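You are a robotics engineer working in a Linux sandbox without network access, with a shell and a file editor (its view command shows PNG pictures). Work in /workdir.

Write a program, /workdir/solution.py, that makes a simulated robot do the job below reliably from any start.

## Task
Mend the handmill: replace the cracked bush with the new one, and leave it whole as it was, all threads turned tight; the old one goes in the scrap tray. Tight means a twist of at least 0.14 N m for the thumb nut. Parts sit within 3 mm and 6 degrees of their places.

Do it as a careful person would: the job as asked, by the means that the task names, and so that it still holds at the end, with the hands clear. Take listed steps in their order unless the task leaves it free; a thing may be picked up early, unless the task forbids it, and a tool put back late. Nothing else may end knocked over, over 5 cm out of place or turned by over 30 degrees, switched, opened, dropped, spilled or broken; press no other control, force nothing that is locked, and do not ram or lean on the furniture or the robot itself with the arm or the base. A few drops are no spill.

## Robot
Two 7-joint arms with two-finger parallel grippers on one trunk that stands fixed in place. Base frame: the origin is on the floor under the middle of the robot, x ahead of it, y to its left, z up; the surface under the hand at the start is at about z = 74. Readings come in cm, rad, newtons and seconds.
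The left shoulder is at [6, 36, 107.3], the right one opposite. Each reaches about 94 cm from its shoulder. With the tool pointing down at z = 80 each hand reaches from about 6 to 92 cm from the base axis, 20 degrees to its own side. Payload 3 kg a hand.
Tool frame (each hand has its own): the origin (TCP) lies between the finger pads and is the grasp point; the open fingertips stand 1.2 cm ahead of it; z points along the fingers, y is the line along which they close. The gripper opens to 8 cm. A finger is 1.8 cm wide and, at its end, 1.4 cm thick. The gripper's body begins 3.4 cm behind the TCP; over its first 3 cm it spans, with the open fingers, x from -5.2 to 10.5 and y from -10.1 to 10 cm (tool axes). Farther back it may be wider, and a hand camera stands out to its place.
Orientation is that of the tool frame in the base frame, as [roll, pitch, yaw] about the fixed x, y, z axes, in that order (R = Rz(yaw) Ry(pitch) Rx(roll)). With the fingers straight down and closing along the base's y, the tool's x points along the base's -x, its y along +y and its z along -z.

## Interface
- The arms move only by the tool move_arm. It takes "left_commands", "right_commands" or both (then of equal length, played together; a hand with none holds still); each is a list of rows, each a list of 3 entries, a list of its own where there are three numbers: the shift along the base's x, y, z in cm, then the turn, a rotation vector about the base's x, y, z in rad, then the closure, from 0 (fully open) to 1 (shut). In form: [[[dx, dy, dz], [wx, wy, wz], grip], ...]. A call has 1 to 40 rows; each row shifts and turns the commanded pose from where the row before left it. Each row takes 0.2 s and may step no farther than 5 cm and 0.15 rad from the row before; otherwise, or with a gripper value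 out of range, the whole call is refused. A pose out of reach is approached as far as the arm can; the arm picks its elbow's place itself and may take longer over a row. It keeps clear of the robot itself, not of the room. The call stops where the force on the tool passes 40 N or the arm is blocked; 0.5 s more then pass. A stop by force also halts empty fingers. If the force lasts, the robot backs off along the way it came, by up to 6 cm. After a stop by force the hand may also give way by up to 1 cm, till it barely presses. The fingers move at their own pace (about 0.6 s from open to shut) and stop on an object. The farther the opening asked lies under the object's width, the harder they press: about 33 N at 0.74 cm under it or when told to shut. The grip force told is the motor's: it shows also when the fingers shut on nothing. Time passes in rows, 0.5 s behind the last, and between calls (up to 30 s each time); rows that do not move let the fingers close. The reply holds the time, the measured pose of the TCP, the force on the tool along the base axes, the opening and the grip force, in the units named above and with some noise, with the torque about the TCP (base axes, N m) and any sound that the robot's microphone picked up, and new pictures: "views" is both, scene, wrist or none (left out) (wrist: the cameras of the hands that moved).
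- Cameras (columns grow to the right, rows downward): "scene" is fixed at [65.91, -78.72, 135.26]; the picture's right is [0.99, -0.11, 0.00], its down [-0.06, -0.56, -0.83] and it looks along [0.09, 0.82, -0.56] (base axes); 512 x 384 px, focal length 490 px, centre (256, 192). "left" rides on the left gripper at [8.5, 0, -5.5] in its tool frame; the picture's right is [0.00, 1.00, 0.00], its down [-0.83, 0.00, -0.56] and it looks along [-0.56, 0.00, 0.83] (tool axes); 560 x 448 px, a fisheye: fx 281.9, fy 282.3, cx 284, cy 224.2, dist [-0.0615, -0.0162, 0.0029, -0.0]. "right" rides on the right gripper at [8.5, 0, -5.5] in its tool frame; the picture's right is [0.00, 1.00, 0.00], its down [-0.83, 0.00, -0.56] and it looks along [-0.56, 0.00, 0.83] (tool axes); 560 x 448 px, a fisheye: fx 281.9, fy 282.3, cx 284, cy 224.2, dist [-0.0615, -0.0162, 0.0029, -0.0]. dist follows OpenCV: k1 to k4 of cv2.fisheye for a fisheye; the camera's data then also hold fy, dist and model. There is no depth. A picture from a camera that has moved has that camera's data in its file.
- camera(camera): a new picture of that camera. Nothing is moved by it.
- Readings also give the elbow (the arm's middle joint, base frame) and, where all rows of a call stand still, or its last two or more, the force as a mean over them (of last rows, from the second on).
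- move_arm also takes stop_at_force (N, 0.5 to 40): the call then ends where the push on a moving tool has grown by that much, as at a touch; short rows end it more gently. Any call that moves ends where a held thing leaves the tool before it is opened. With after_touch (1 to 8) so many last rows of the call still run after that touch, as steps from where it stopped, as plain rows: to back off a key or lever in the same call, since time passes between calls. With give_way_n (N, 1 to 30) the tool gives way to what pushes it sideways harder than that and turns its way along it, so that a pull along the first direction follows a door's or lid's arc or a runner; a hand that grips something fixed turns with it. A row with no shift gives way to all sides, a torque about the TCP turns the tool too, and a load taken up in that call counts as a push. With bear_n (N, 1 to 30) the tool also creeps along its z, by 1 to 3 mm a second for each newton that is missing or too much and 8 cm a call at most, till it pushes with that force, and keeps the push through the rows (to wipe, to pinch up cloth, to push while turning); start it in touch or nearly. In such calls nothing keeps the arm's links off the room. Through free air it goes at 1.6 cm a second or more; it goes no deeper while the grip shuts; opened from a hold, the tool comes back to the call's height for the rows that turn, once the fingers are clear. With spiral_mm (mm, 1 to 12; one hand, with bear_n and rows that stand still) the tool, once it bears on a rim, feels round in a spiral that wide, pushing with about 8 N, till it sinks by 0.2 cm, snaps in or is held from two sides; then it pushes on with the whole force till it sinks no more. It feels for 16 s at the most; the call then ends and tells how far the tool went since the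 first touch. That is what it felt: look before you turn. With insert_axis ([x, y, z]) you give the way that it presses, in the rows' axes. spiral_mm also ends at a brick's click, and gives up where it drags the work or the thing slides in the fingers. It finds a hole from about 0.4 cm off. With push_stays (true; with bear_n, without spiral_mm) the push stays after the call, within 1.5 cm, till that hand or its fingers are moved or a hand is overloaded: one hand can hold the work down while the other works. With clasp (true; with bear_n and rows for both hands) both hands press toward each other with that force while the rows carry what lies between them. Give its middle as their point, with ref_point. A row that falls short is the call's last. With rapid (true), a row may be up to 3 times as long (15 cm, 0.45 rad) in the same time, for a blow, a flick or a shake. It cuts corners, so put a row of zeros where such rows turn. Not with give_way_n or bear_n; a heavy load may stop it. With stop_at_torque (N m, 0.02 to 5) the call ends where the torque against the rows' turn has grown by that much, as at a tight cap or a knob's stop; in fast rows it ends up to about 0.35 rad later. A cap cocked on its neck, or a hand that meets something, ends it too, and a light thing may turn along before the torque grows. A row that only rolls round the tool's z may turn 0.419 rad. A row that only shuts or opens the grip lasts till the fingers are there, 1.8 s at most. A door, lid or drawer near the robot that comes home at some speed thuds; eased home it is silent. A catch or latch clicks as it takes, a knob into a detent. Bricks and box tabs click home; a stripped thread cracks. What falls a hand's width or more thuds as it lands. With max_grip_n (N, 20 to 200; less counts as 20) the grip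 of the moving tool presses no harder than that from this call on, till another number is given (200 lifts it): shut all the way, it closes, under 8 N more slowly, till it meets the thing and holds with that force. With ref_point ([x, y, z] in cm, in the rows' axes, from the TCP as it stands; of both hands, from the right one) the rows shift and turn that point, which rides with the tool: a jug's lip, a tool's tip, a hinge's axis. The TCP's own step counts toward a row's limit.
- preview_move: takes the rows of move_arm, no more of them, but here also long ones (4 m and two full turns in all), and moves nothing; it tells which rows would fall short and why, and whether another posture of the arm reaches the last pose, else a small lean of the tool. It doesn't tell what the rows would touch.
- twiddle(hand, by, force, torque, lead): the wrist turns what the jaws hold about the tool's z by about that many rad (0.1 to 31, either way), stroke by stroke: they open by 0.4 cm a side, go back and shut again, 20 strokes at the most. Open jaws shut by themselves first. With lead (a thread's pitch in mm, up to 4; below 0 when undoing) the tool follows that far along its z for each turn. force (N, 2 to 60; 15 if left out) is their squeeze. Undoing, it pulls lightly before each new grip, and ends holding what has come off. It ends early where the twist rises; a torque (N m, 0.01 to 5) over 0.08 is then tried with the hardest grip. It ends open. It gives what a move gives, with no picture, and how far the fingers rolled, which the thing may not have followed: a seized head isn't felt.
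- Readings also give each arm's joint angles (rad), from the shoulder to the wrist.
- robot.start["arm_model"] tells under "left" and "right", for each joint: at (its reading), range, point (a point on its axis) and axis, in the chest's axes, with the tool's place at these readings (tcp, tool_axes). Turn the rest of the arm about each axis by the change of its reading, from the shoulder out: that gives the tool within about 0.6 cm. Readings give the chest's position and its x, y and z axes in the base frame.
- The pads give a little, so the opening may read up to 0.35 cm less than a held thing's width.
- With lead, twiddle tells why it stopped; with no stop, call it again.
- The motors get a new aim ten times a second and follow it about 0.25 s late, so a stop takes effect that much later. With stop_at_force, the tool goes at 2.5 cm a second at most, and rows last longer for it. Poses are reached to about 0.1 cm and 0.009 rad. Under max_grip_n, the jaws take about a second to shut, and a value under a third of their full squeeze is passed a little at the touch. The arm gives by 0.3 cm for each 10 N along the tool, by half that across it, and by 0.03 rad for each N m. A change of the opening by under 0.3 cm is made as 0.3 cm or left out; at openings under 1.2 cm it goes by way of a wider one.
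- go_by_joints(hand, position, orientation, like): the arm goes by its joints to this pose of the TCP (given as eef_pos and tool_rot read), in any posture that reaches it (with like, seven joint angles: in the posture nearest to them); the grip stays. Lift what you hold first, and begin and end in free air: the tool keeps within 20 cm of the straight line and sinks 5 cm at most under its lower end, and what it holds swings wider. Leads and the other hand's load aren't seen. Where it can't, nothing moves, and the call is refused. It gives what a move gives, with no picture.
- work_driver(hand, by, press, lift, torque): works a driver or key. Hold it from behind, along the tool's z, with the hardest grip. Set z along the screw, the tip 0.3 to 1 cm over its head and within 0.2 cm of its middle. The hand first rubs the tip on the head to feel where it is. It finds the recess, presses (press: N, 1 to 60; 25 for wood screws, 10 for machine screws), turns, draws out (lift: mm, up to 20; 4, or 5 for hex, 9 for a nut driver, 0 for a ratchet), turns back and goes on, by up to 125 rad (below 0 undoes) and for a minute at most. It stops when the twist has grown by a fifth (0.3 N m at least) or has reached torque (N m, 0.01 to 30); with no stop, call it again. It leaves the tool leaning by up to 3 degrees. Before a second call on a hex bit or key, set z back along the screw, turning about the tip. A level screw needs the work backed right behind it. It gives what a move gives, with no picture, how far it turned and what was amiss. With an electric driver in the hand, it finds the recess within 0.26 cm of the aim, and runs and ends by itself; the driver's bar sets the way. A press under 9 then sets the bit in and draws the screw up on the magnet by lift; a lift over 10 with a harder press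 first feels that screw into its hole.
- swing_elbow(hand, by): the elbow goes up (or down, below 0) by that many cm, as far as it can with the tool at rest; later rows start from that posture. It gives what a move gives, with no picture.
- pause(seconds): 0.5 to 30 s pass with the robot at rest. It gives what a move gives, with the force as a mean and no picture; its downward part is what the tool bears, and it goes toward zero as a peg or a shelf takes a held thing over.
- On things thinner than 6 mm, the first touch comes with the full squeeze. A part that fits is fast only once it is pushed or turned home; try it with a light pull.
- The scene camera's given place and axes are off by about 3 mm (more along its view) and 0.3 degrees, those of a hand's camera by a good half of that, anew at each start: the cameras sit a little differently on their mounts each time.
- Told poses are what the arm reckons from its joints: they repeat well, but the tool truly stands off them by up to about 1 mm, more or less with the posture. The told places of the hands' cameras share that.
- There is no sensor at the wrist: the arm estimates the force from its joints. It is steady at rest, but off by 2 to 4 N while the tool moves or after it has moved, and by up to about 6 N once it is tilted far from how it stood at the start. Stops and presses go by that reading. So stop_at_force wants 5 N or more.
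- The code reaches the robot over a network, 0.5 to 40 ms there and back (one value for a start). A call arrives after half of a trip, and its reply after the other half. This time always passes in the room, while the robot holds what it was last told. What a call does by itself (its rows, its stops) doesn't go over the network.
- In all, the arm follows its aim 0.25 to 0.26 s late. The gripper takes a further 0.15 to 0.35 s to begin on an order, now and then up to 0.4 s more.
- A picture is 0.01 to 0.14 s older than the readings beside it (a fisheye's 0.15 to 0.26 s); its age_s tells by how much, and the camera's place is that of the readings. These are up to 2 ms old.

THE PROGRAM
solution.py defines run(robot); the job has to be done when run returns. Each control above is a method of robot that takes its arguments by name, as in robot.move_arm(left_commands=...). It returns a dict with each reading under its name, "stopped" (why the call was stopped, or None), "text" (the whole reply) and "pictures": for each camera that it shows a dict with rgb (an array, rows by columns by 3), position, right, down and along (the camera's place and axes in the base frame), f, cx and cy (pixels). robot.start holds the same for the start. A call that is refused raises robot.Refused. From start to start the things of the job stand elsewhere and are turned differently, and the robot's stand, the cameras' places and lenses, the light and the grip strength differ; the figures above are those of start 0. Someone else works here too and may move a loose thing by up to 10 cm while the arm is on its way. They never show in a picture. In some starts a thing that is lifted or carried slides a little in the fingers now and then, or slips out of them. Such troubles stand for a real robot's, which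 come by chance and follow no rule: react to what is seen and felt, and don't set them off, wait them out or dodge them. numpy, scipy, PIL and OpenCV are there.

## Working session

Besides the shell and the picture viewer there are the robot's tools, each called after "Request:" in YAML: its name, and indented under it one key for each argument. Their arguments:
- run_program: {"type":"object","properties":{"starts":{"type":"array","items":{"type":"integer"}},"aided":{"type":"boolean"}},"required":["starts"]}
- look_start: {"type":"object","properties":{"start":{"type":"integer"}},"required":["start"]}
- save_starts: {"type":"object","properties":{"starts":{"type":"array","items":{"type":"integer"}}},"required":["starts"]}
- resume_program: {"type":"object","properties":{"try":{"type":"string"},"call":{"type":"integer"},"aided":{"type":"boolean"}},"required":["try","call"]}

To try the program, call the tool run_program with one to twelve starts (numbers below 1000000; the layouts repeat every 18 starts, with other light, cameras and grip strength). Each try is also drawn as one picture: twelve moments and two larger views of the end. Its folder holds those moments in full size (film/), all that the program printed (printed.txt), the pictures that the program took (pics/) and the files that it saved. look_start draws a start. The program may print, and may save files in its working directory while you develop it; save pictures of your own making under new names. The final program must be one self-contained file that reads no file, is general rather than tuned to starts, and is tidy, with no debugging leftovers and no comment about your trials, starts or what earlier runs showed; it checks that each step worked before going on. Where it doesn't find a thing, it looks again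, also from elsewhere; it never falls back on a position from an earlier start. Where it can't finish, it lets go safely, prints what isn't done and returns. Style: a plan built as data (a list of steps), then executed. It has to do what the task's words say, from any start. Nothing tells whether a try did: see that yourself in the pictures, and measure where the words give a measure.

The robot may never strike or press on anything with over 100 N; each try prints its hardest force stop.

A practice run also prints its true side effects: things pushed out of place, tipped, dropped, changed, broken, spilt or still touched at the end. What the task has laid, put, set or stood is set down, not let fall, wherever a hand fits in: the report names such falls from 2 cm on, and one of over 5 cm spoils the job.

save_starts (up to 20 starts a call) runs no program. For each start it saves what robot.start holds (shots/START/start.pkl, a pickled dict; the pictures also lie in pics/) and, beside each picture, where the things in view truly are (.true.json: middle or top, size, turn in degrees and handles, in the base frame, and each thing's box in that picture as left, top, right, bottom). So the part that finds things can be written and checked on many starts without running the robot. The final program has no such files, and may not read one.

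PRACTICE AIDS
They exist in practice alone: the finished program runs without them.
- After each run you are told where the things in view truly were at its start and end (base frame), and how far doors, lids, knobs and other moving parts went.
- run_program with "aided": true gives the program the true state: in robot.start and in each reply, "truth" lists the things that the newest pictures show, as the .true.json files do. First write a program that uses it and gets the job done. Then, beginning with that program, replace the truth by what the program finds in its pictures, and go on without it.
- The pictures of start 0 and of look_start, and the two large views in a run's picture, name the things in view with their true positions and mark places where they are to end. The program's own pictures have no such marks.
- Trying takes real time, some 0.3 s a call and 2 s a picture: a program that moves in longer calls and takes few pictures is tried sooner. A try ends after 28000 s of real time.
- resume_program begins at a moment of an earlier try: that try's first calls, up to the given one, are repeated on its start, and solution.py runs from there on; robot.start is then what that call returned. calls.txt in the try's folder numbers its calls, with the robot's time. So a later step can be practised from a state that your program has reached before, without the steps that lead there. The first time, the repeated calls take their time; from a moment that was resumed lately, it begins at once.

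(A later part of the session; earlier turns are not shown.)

```bash
cd /workdir && cat src/c_find.py src/f_plan.py
```

```text
# ---------------------------------------------------------------- finding things by colour

CELL = 0.5
CELLS = np.stack(np.meshgrid(np.arange(20, 130, CELL), np.arange(-75, 75, CELL), [TABLE], indexing='ij'), -1)[:, :, 0]


def cell_of(point):
    index = np.round((np.asarray(point)[..., :2] - CELLS[0, 0, :2]) / CELL).astype(int)
    return tuple(np.moveaxis(np.clip(index, 0, np.array(CELLS.shape[:2]) - 1), -1, 0))


def distances(mask):
    """For each cell, how far it is to the nearest marked one."""
    return ndimage.distance_transform_edt(~mask) * CELL if mask.any() else np.full(mask.shape, 999.0)


def solid_part(mask, radius):
    """The mask without its specks and thin strips."""
    return distances(distances(~mask) > radius) <= radius


def largest(mask):
    labels, count = ndimage.label(mask)
    return labels == 1 + np.argmax(np.bincount(labels.ravel())[1:]) if count else mask


def disc_sum(values, radius):
    disc = cv2.getStructuringElement(cv2.MORPH_ELLIPSE, (2 * int(radius / CELL) + 1,) * 2)
    return cv2.filter2D(values.astype(float), -1, disc.astype(float))


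def peaks(values, least, apart, most):
    top = (values == ndimage.maximum_filter(values, int(apart / CELL))) & (values > least)
    return sorted(map(tuple, np.argwhere(top)), key=lambda cell: -values[cell])[:most]


def tones(colours):
    """Brightness, redness and yellowness, as logarithms."""
    red, green, blue = np.moveaxis(np.log(colours + 8.0), -1, 0)
    return np.stack([red, red - green, green - blue], -1)


class Chart:
    """A view laid out over the table's cells, its tones taken against those of the table."""

    def __init__(self, view, height, things=()):
        self.view, self.points = view, CELLS + np.multiply.outer(height, UP)
        flat = self.points.reshape(-1, 3)
        self.seen = view.shows(flat).reshape(CELLS.shape[:2])
        self.open = distances(~view.shows(flat, things).reshape(CELLS.shape[:2])) > 0.8
        colours = view.colours(view.project(self.points))
        found, clipped = tones(colours), colours[..., 0] > 246
        middle = self.open & (np.abs(CELLS[..., 0] - 65) < 25) & (np.abs(CELLS[..., 1]) < 40)
        self.table_tone = np.median(found[middle] if middle.any() else found.reshape(-1, 3), axis=0)
        if (middle & ~clipped).sum() > 0.15 * middle.sum():
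            self.table_tone[1] = np.median(found[middle & ~clipped, 1])
        self.bright, self.red, self.yellow = np.moveaxis(found - self.table_tone, -1, 0)
        self.red = np.where(clipped, np.maximum(self.red, 0), self.red)
        bright, red, yellow = (ndimage.gaussian_filter(t, 1.0) for t in (self.bright, self.red, self.yellow))
        self.foreign = (bright < -1.0) | (np.abs(red) > 0.17) | (yellow < -0.25)
        self.bare = largest(solid_part(self.seen & ~self.foreign & (np.abs(red) < 0.07), 1.5))


def table_top(charts):
    """The cells within the outline of the table."""
    bare = np.any([chart.bare for chart in charts], axis=0)
    top = np.zeros(bare.shape, np.uint8)
    if bare.any():
        cv2.fillConvexPoly(top, cv2.convexHull(np.argwhere(bare)[:, ::-1].astype(np.int32)), 1)
    return np.pad(top[1:-1, 1:-1], 1) > 0


def clutter(charts, table):
    """The cells under and behind large things that are no part of the job, and no mere shadows."""
    bare, shown, foreign = np.any([(chart.bare, chart.open, chart.open & chart.foreign) for chart in charts], axis=0)
    labels, count = ndimage.label(solid_part(shown & ~bare & table, 2.5))
    return np.isin(labels, [label for label in range(1, count + 1) if foreign[labels == label].mean() > 0.35])


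def dark_rounds(charts, allowed):
    """Places of discs as wide as the bed stone that are darker than the bare table around them."""
    merit = 0.0
    for chart in charts:
        bare, light, seen = (disc_sum(values, 15.0) - disc_sum(values, 10.0)
                             for values in (chart.bare, chart.bare * chart.bright, chart.seen))
        dark = disc_sum(chart.seen * chart.bright, 8.5) / disc_sum(np.ones(allowed.shape), 8.5)
        merit = merit + np.clip(light / np.maximum(bare, 1) - dark, 0, 1) * (bare / np.maximum(seen, 300)) ** 2
    return [CELLS[cell] for cell in peaks(merit * allowed / len(charts), 0.1, 15, 3)]


def red_patch(chart, allowed):
    """The pose of the largest red patch, or None."""
    patch = largest(chart.seen & allowed & (chart.red > 0.4))
    if patch.sum() * CELL ** 2 < 40:
        return None
    corners = cv2.boxPoints(cv2.minAreaRect(CELLS[patch][:, :2].astype(np.float32)))
    long_side = max(corners[1] - corners[0], corners[2] - corners[1], key=np.linalg.norm)
    return frame([*corners.mean(axis=0), TABLE], yawed(heading(long_side)))


def tones_at(view, points):
    """The tones that the view shows at these points, against those of the table."""
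    return tones(view.colours(view.project(points))) - Chart(view, 0.0).table_tone


def shows_tray(view, pose, others):
    """Whether the view is red, or pink with glare, wherever it shows the inside of a tray in this pose."""
    points = apply(pose, TRAY_OPENING)
    points = points[view.shows(points, others)]
    return len(points) > 10 and np.mean(tones_at(view, points)[:, 1] > 0.13) > 0.87


def warm_spots(chart, usable, in_tray):
    """A map of small spots of wood or brass: redder than table and stone, less red than the tray."""
    red = np.where(in_tray, np.median(chart.red[in_tray]) - chart.red - 0.2, chart.red) if in_tray.any() else chart.red
    red = np.where(usable, np.clip(red, -0.03, 0.25), 0.0)
    around = cv2.medianBlur((red * 500 + 100).astype(np.uint8), 27) / 500 - 0.2
    return ndimage.gaussian_filter(np.where(usable, red - around, 0.0), 1.5)


def best_fit(shape, guesses, views, shifts, doubt, others, keep=3, reaches=(5, 3, 2, 2)):
    """Scans each guess over the shifts and fits the likeliest ones; returns the best pose and its share."""
    scanned = []
    for guess in guesses:
        merits = scan(shape, guess, views, shifts, others)
        scanned.append((merits.max(), frame(shifts[merits.argmax()]) @ guess))
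    scanned.sort(key=lambda found: -found[0])
    fits = [fit(shape, pose, views, doubt, others, reaches=reaches) for _, pose in scanned[:keep]]
    return max(fits, key=lambda found: found[1])


# ---------------------------------------------------------------- choosing grips and ways

HOVER = 6.5
FINGER_PLAY = 1.4
MOST_TOOL_LEAN = 56.0
STROKE = 60.0
NUT_OPENING = 3.6
ROOM = 0.2
PEG_OPENING = 6.0

# Shifts of the tool, in its own frame, with which its pads may still meet on a part.
PAD_SHIFTS = np.array([(x, 0, z) for x in np.arange(-1.5, 1.6, 0.25) for z in np.arange(-1.6, 0.5, 0.2)])

# The leans that a part may be let go in at each goal, with their costs. Off upright, it tips as it will.
LEANS = {'spindle': {0: 0}, 'tray': {0: 0, 90: 5},
         'table': {0: 0, 8: 15, 16: 40, 90: 200, 100: 215, 110: 240, **dict.fromkeys((40, 56, 72, 130, 155, 180), 400)}}

# pose: of the part in the tool's frame; width: of the part between the fingers.
Load = namedtuple('Load', 'arm name pose width')

# poses: that the tool has to go through; choice: a grip, a part's pose to set it down in, or a stroke's middle.
Way = namedtuple('Way', 'cost arm poses choice')


def squared(name, pose):
    """A part's pose in the tool's frame once the flat pads have centred it and turned it square to them."""
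    held, axis = apply(pose, PARTS[name].grip if name == 'runner' else SHAPES[name].middle), pose[:3, 2]
    square = turn_onto(axis, axis * ([0, 1, 0] if abs(axis[1]) > 0.71 else [1, 0, 1]))
    return frame(held * [1, 0, 1], square) @ frame(-held) @ pose


class Grip(namedtuple('Grip', 'cost arm tool pose width')):
    """The tool's pose to shut the fingers in, on a part that lies in a pose."""

    def load(self, name, rise=0.0):
        return Load(self.arm, name, squared(name, inverse(raised(self.tool, rise)) @ self.pose), self.width)


def cheapest(option):
    return option[0]


def standing(pose):
    return lean(pose) < 6


class Planner:
    """Chooses hand poses that are in reach and clear of what the scene holds."""

    def __init__(self, scene, arms):
        self.scene, self.arms = scene, arms

    def is_clear(self, arm, tool, gap, cloud, margin, load=None, floor=TABLE):
        return (arm.clearance(tool, gap, cloud, load, floor) >= margin
                and arm.clearance(raised(tool, 2.0), gap, self.scene.fence + 2.0 * UP) >= 1.5)

    def can_work(self, arm, tool, gap, cloud, rise, spare=EASY_SLACK):
        """Whether the hand can come down to the pose from so far above it."""
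        return (arm.reaches(tool, spare) and arm.reaches(backed(tool, rise), LEAST_SLACK)
                and all(self.is_clear(arm, backed(tool, height), gap, cloud, ROOM) for height in (0, 1.5, 3.5, rise)))

    def route(self, arm, goal, load=None):
        """Poses that lead to the goal: with a load as low as the things allow, without one above them all."""
        cloud = self.scene.cloud()
        if load:
            step, margin, floor, gap = 2.5, 1.1, self.scene.floor(), load.width
        else:
            step, margin, floor, gap = 4.0, 1.6, self.scene.top(), arm.opening
        cargo = Thing(SHAPES[load.name], load.pose) if load else None
        straight = [arm.aim, *arm.way(arm.aim, goal, step)]
        inward = unit((arm.shoulder - straight[len(straight) // 2][:3, 3]) * [1, 1, 0])
        for bow in (0, 8, 16, 28):
            poses = [frame(bow * math.sin(math.pi * i / (len(straight) - 1)) * inward) @ pose
                     for i, pose in enumerate(straight)]
            lifts = [next((lift for lift in np.arange(0, 30, 0.7)
                           if self.is_clear(arm, raised(pose, lift), gap, cloud, margin, cargo, floor)), None)
                     for pose in poses]
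            if None in lifts:
                continue
            heights = np.array([pose[2, 3] for pose in poses]) + lifts
            for _ in range(len(poses) ** 2):
                heights[1:-1] = np.maximum(heights[1:-1], (heights[:-2] + heights[2:]) / 2)
            poses = [raised(pose, height - pose[2, 3]) for pose, height in zip(poses, heights)]
            if all(arm.reaches(pose, TIGHT_SLACK) for pose in poses[1:-1]):
                stops = [arm.aim, poses[0], *poses, poses[-1], goal]
                return [pose for a, b in itertools.pairwise(stops) for pose in arm.way(a, b, step + 0.8, 8.2)]
        raise Trouble('there is no clear way for the %s hand' % arm.side)

    def lookout(self, point, arms, unlike=(), apart=38.0):
        """A hand and a pose to see the point from, from another side than the views before."""
        cloud, options = self.scene.cloud(), []
        for arm, swing, tilt, back in itertools.product(arms, range(-180, 180, 30), (0, -15, 15, -30, 30),
                                                        (8, 12, 17, 23, 28)):
            axes = down(heading(point - arm.shoulder) + swing, tilt)
            tool = frame(point - back * axes[:, 2], axes)
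            cost = back + 0.3 * abs(tilt) + 0.02 * abs(swing) + 0.05 * np.linalg.norm(arm.aim[:3, 3] - point)
            options.append((cost + arm.distrust, arm, tool))
        for _, arm, tool in sorted(options, key=cheapest):
            eye = apply(tool, CAMERA)
            front = point + 0.5 * UP + unit(eye - point)
            if (arm.reaches(tool)
                    and all(angle_between(eye - point, view.pose[:3, 3] - point) > apart for view in unlike)
                    and not any(shape.hides(apply(inverse(pose), eye), apply(inverse(pose), [front]))[0]
                                for shape, pose in self.scene.things())
                    and self.is_clear(arm, tool, 8.0, cloud, 3.0, floor=self.scene.floor())):
                return arm, tool
        return None

    def grips(self, arm, name):
        """The ways to take a part as it lies, before reach and room are asked."""
        part, pose = PARTS[name], self.scene.poses[name]
        on_end = name == 'runner' or abs(lean(pose) - 90) > 55
        for pose in [pose] if on_end or part.shape is not BUSH else [pose, flipped(pose)]:
            axis = pose[:3, 2]
            if on_end:
                point = apply(pose, part.grip) if axis[2] > 0 else apply(pose, part.shape.middle) + 0.4 * UP
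                base = turn_onto(UP * np.sign(axis[2]), axis) if lean(pose) % 179 > 4 else np.eye(3)
                base, yaws = base @ yawed(heading(pose[:3, 0])), range(0, 360, 15)
            else:
                point, yaws = apply(pose, part.shape.middle), range(0, 360, 90)
                base = turn_onto(towards(heading(axis)), axis) @ yawed(heading(axis))
            for yaw, (skew, roll), tilt in itertools.product(yaws, self.askews(name, on_end), range(-100, 101, 4)):
                across = not on_end and yaw % 180 == 90
                axes = yawed(skew) @ base @ down(yaw, tilt, roll)
                slant = math.degrees(math.acos(np.clip(-axes[2, 2], -1, 1)))
                if slant > (44 if name == 'runner' else MOST_TOOL_LEAN) or (across and abs(skew) + abs(roll) > 20):
                    continue
                tool = frame(point + (0.8 * axis if part.shape is BUSH and not on_end and not across else 0), axes)
                cost = slant * (1.4 if axes[2, 0] < 0 else 1.0) + 0.03 * abs(arm.twist(tool) - 45 * arm.sign)
                cost += 8 * across + 3 * abs(skew) + 4 * abs(roll)
                if name == 'runner':
                    # Its weight turns the runner between the pads unless they close along the peg's offset.
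                    lever = abs(math.cos(math.radians(yaw)))
                    cost += 10 * lever + 150 * max(lever - 0.5, 0)
                yield Grip(cost, arm, tool, pose, part.shape.height if across else part.width)

    def askews(self, name, on_end):
        """The skews and rolls by which the fingers may stand off square to a part, which then gives way."""
        if name == 'runner' or self.scene.place_of(name) == 'spindle':
            return [(0, 0)]
        skews = [] if on_end else [20, 40, 60, 80] if name == 'thumb nut' else [20]
        return [(0, 0)] + [(side * skew, side * roll) for side in (1, -1)
                           for skew, roll in [(0, 12), (0, 24)] + [(skew, 0) for skew in skews]]

    def fitted(self, grip, name, cloud):
        """The grip, shifted as little as gives the hand room and reach; None if it then wouldn't hold."""
        arm, tool, gap = grip.arm, grip.tool, grip.width + FINGER_PLAY
        hand, axis = hand_shape(round(gap, 1)), grip.pose[:3, 2] @ tool[:3, :3]
        leeway = 0.0 if standing(grip.pose) else 0.2 * SHAPES[name].height
        pinched = np.multiply.outer([-leeway, 0, leeway], axis)[:, None] - PAD_SHIFTS
        holds = (np.abs(pinched[..., ::2] - [0, 0.25]) < [0.65, 0.76]).all(axis=2).any(axis=0)
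        shifts = PAD_SHIFTS[holds & (hand.lowest(tool) + PAD_SHIFTS @ tool[2, :3] > TABLE + ROOM)]
        near = apply(inverse(tool), cloud)
        near = near[np.abs(near[:, 0]) < 14]
        apart = hand.distance(near)
        for point in near[np.argsort(apart)[:60:6]]:
            shifts = shifts[hand.distance(point - shifts) > ROOM]
        near = near[apart < 2.5]
        slacks = arm.slack(tool) - shifts @ (unit(arm.wrist(tool) - arm.shoulder) @ tool[:3, :3])
        costs = np.linalg.norm(shifts * [20, 0, 10], axis=1) + 15 * np.maximum(EASY_SLACK - slacks, 0)
        costs *= 1 if arm.reaches(tool) else 4
        roomy = (i for i in np.argsort(costs)
                 if slacks[i] > TIGHT_SLACK and hand.distance(near - shifts[i]).min(initial=9) > ROOM)
        for i in itertools.islice(roomy, 3):
            shifted = tool @ frame(shifts[i])
            if self.can_work(arm, shifted, gap, cloud, self.rise(name, self.scene.place_of(name)), TIGHT_SLACK):
                return grip._replace(cost=grip.cost + costs[i], tool=shifted)
        return None

    @staticmethod
    def rise(name, place):
        """How far above its grip a part is clear of the spindle, and well seen."""
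        return max(HOVER, SPINDLE_TIP + 1.9 - PARTS[name].seat) if place == 'spindle' else HOVER

    @staticmethod
    def stances(load, goal):
        """The leans that the hand could let a part go in at the goal: (cost, lean, the part's axes)."""
        shape, hand = SHAPES[load.name], hand_shape(round(load.width + FINGER_PLAY, 1))
        axis = down(0) @ load.pose[:3, 2]
        hinge = unit(np.cross(axis, UP)) if abs(axis[2]) < 0.9999 else np.array([0.0, 1.0, 0.0])
        ground = PARTS[load.name].seat * (goal == 'spindle')
        for slant, cost in LEANS['spindle' if load.name == 'runner' else goal if goal in LEANS else 'table'].items():
            axes = turn((angle_between(axis, UP) - slant) * hinge) @ down(0) @ load.pose[:3, :3]
            tool = resting(shape, axes, ground * UP) @ inverse(load.pose)
            if angle_between(tool[:3, 2], -UP) <= MOST_TOOL_LEAN and hand.lowest(tool) > 0.2:
                yield cost, slant, axes

    def settings(self, load, goal, start):
        """The poses a part could be set down in at the goal: (cost, pose)."""
        part, scene, arm = PARTS[load.name], self.scene, load.arm
        if goal == 'spindle':
            spots = [(0.0, scene.on_axis(part.seat)[:3, 3])]
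        elif goal == 'tray':
            spots = [(abs(x), apply(scene.poses['tray'], [x, 0, TRAY_FLOOR])) for x in (0, 2, -2)]
        else:
            spots = scene.free_spots(load.name, start, [a.shoulder for a in self.arms if a is arm or goal == 'middle'])
        for (penalty, slant, axes), (cost, place) in itertools.product(list(self.stances(load, goal))[:3], spots):
            outward = heading(place - arm.shoulder)
            best, weight, swings = outward, 0.03, np.arange(-180, 180, 15)
            if load.name == 'runner' and goal == 'spindle':
                best, swings = scene.runner_yaw - heading(axes[:, 0]), [0]
            elif 30 < slant < 150 and goal != 'tray':
                # A lying part is easiest to stand up when its top faces the shoulder.
                best, weight = outward + 180 - heading(axes[:, 2]), 0.3
            for swing in swings:
                yield cost + penalty + weight * abs(swing), resting(part.shape, yawed(best + swing) @ axes, place)

    def placings(self, load, goal, start, spare=TIGHT_SLACK):
        """The ways to set a held part down at the goal, the best first."""
        cloud, rise = self.scene.cloud(load.name), self.rise(load.name, goal)
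        for cost, pose in sorted(self.settings(load, goal, start), key=cheapest):
            tool = pose @ inverse(load.pose)
            if self.can_work(load.arm, tool, load.width + FINGER_PLAY, cloud, rise, spare):
                yield Way(cost, load.arm, [raised(tool, HOVER), tool], pose)

    def transfers(self, name, goal):
        """The ways for one hand to take a part to the goal, the best first."""
        start, cloud = self.scene.poses[name][:3, 3], self.scene.cloud(name)
        at_spindle = 'spindle' in (goal, self.scene.place_of(name))
        options, found, placings = [], [], {}
        for grip in (grip for arm in self.arms for grip in self.grips(arm, name) if arm.reaches(grip.tool, -0.8)):
            strained = not grip.arm.reaches(grip.tool)
            grip = grip._replace(cost=grip.cost + at_spindle * grip.arm.distrust + 60 * strained)
            stance = next(self.stances(grip.load(name, rise=0.5), goal), None)
            if stance:
                options.append((grip.cost + stance[0], grip))
        for _, grip in sorted(options, key=cheapest):
            grip = self.fitted(grip, name, cloud)
            if grip is None:
                continue
            load = grip.load(name)
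            alike = (grip.arm.side, *np.round(load.pose[:3, 0 if name == 'runner' else 2:], 1).ravel())
            if alike not in placings:
                placings[alike] = next(self.placings(load, goal, start, EASY_SLACK), None)
            if placings[alike]:
                found.append((grip.cost + placings[alike].cost, grip))
            if len(found) >= 10:
                break
        for cost, grip in sorted(found, key=cheapest):
            for placing in itertools.islice(self.placings(grip.load(name), goal, start, EASY_SLACK), 1):
                yield Way(cost, grip.arm, [backed(grip.tool, HOVER), grip.tool, *placing.poses], grip)

    def rightings(self):
        """The ways to stand up a fallen runner: by its peg onto its rim, then over the rim in an arc.

        The peg turns between the pads and creeps, so the arc is that of a point nearer to its end.
        """
        pose, cloud = self.scene.poses['runner'], self.scene.cloud('runner')
        outward, peg = heading(pose[:3, 2]), apply(pose, PARTS['runner'].grip)
        lever, height = PEG_OFFSET + RUNNER.solids[0].half[0], RUNNER.height - 1.4
        arc = [math.hypot(lever, height) * (math.cos(angle) * UP - math.sin(angle) * towards(outward))
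               for angle in np.linspace(0, math.atan2(lever, height), 9)]
        for ahead, (swing, tilt), arm in itertools.product(
                (0, 3, -3, 6, -6), ((0, -40), (0, -32), (0, -50), (180, 30), (180, 26)), self.arms):
            tool = frame(peg, down(outward + swing, tilt))
            rim = np.array([*peg[:2], TABLE]) + ahead * towards(outward)
            poses = [frame(rim + place, down(outward + swing)) for place in arc]
            stood = frame(rim - RUNNER.solids[0].half[0] * towards(outward), yawed(outward + 180))
            if (self.can_work(arm, tool, PEG_OPENING, self.scene.cloud(), HOVER, TIGHT_SLACK)
                    and RUNNER.distance(apply(inverse(stood), cloud)).min() > 1.0
                    and all(arm.reaches(pose, TIGHT_SLACK) and self.is_clear(arm, pose, PEG_OPENING, cloud, 1.0)
                            for pose in poses)):
                yield Way(0.0, arm, [raised(tool, HOVER), tool, *poses], stood)

    def wrenches(self):
        """The ways to turn the nut clear of the peg, the best first."""
        point = apply(self.scene.on_axis(THREAD_START), PARTS['thumb nut'].grip)
        peg, cloud = heading(self.scene.poses['runner'][:3, 0]), self.scene.cloud('thumb nut')
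        options = [(abs(tilt) + 3 * abs(roll) + 0.01 * abs(swing) + arm.distrust, arm,
                    frame(point, down(peg + swing, tilt, roll)))
                   for arm, swing, tilt, roll in itertools.product(
                       self.arms, range(-180, 180, 5), range(-24, 25, 4), (0, -2, 2, -4, 4, -6, 6))]
        for cost, arm, tool in sorted(options, key=cheapest):
            stroke = [spun(tool, share * STROKE) for share in (-0.5, -0.25, 0, 0.25, 0.5)]
            if (all(arm.reaches(pose, spare=0.5) for pose in stroke)
                    and all(self.is_clear(arm, pose, NUT_OPENING, cloud, 0.3) for pose in stroke)
                    and self.can_work(arm, tool, NUT_OPENING + 0.6, cloud, HOVER)):
                yield Way(cost, arm, stroke, tool)
```

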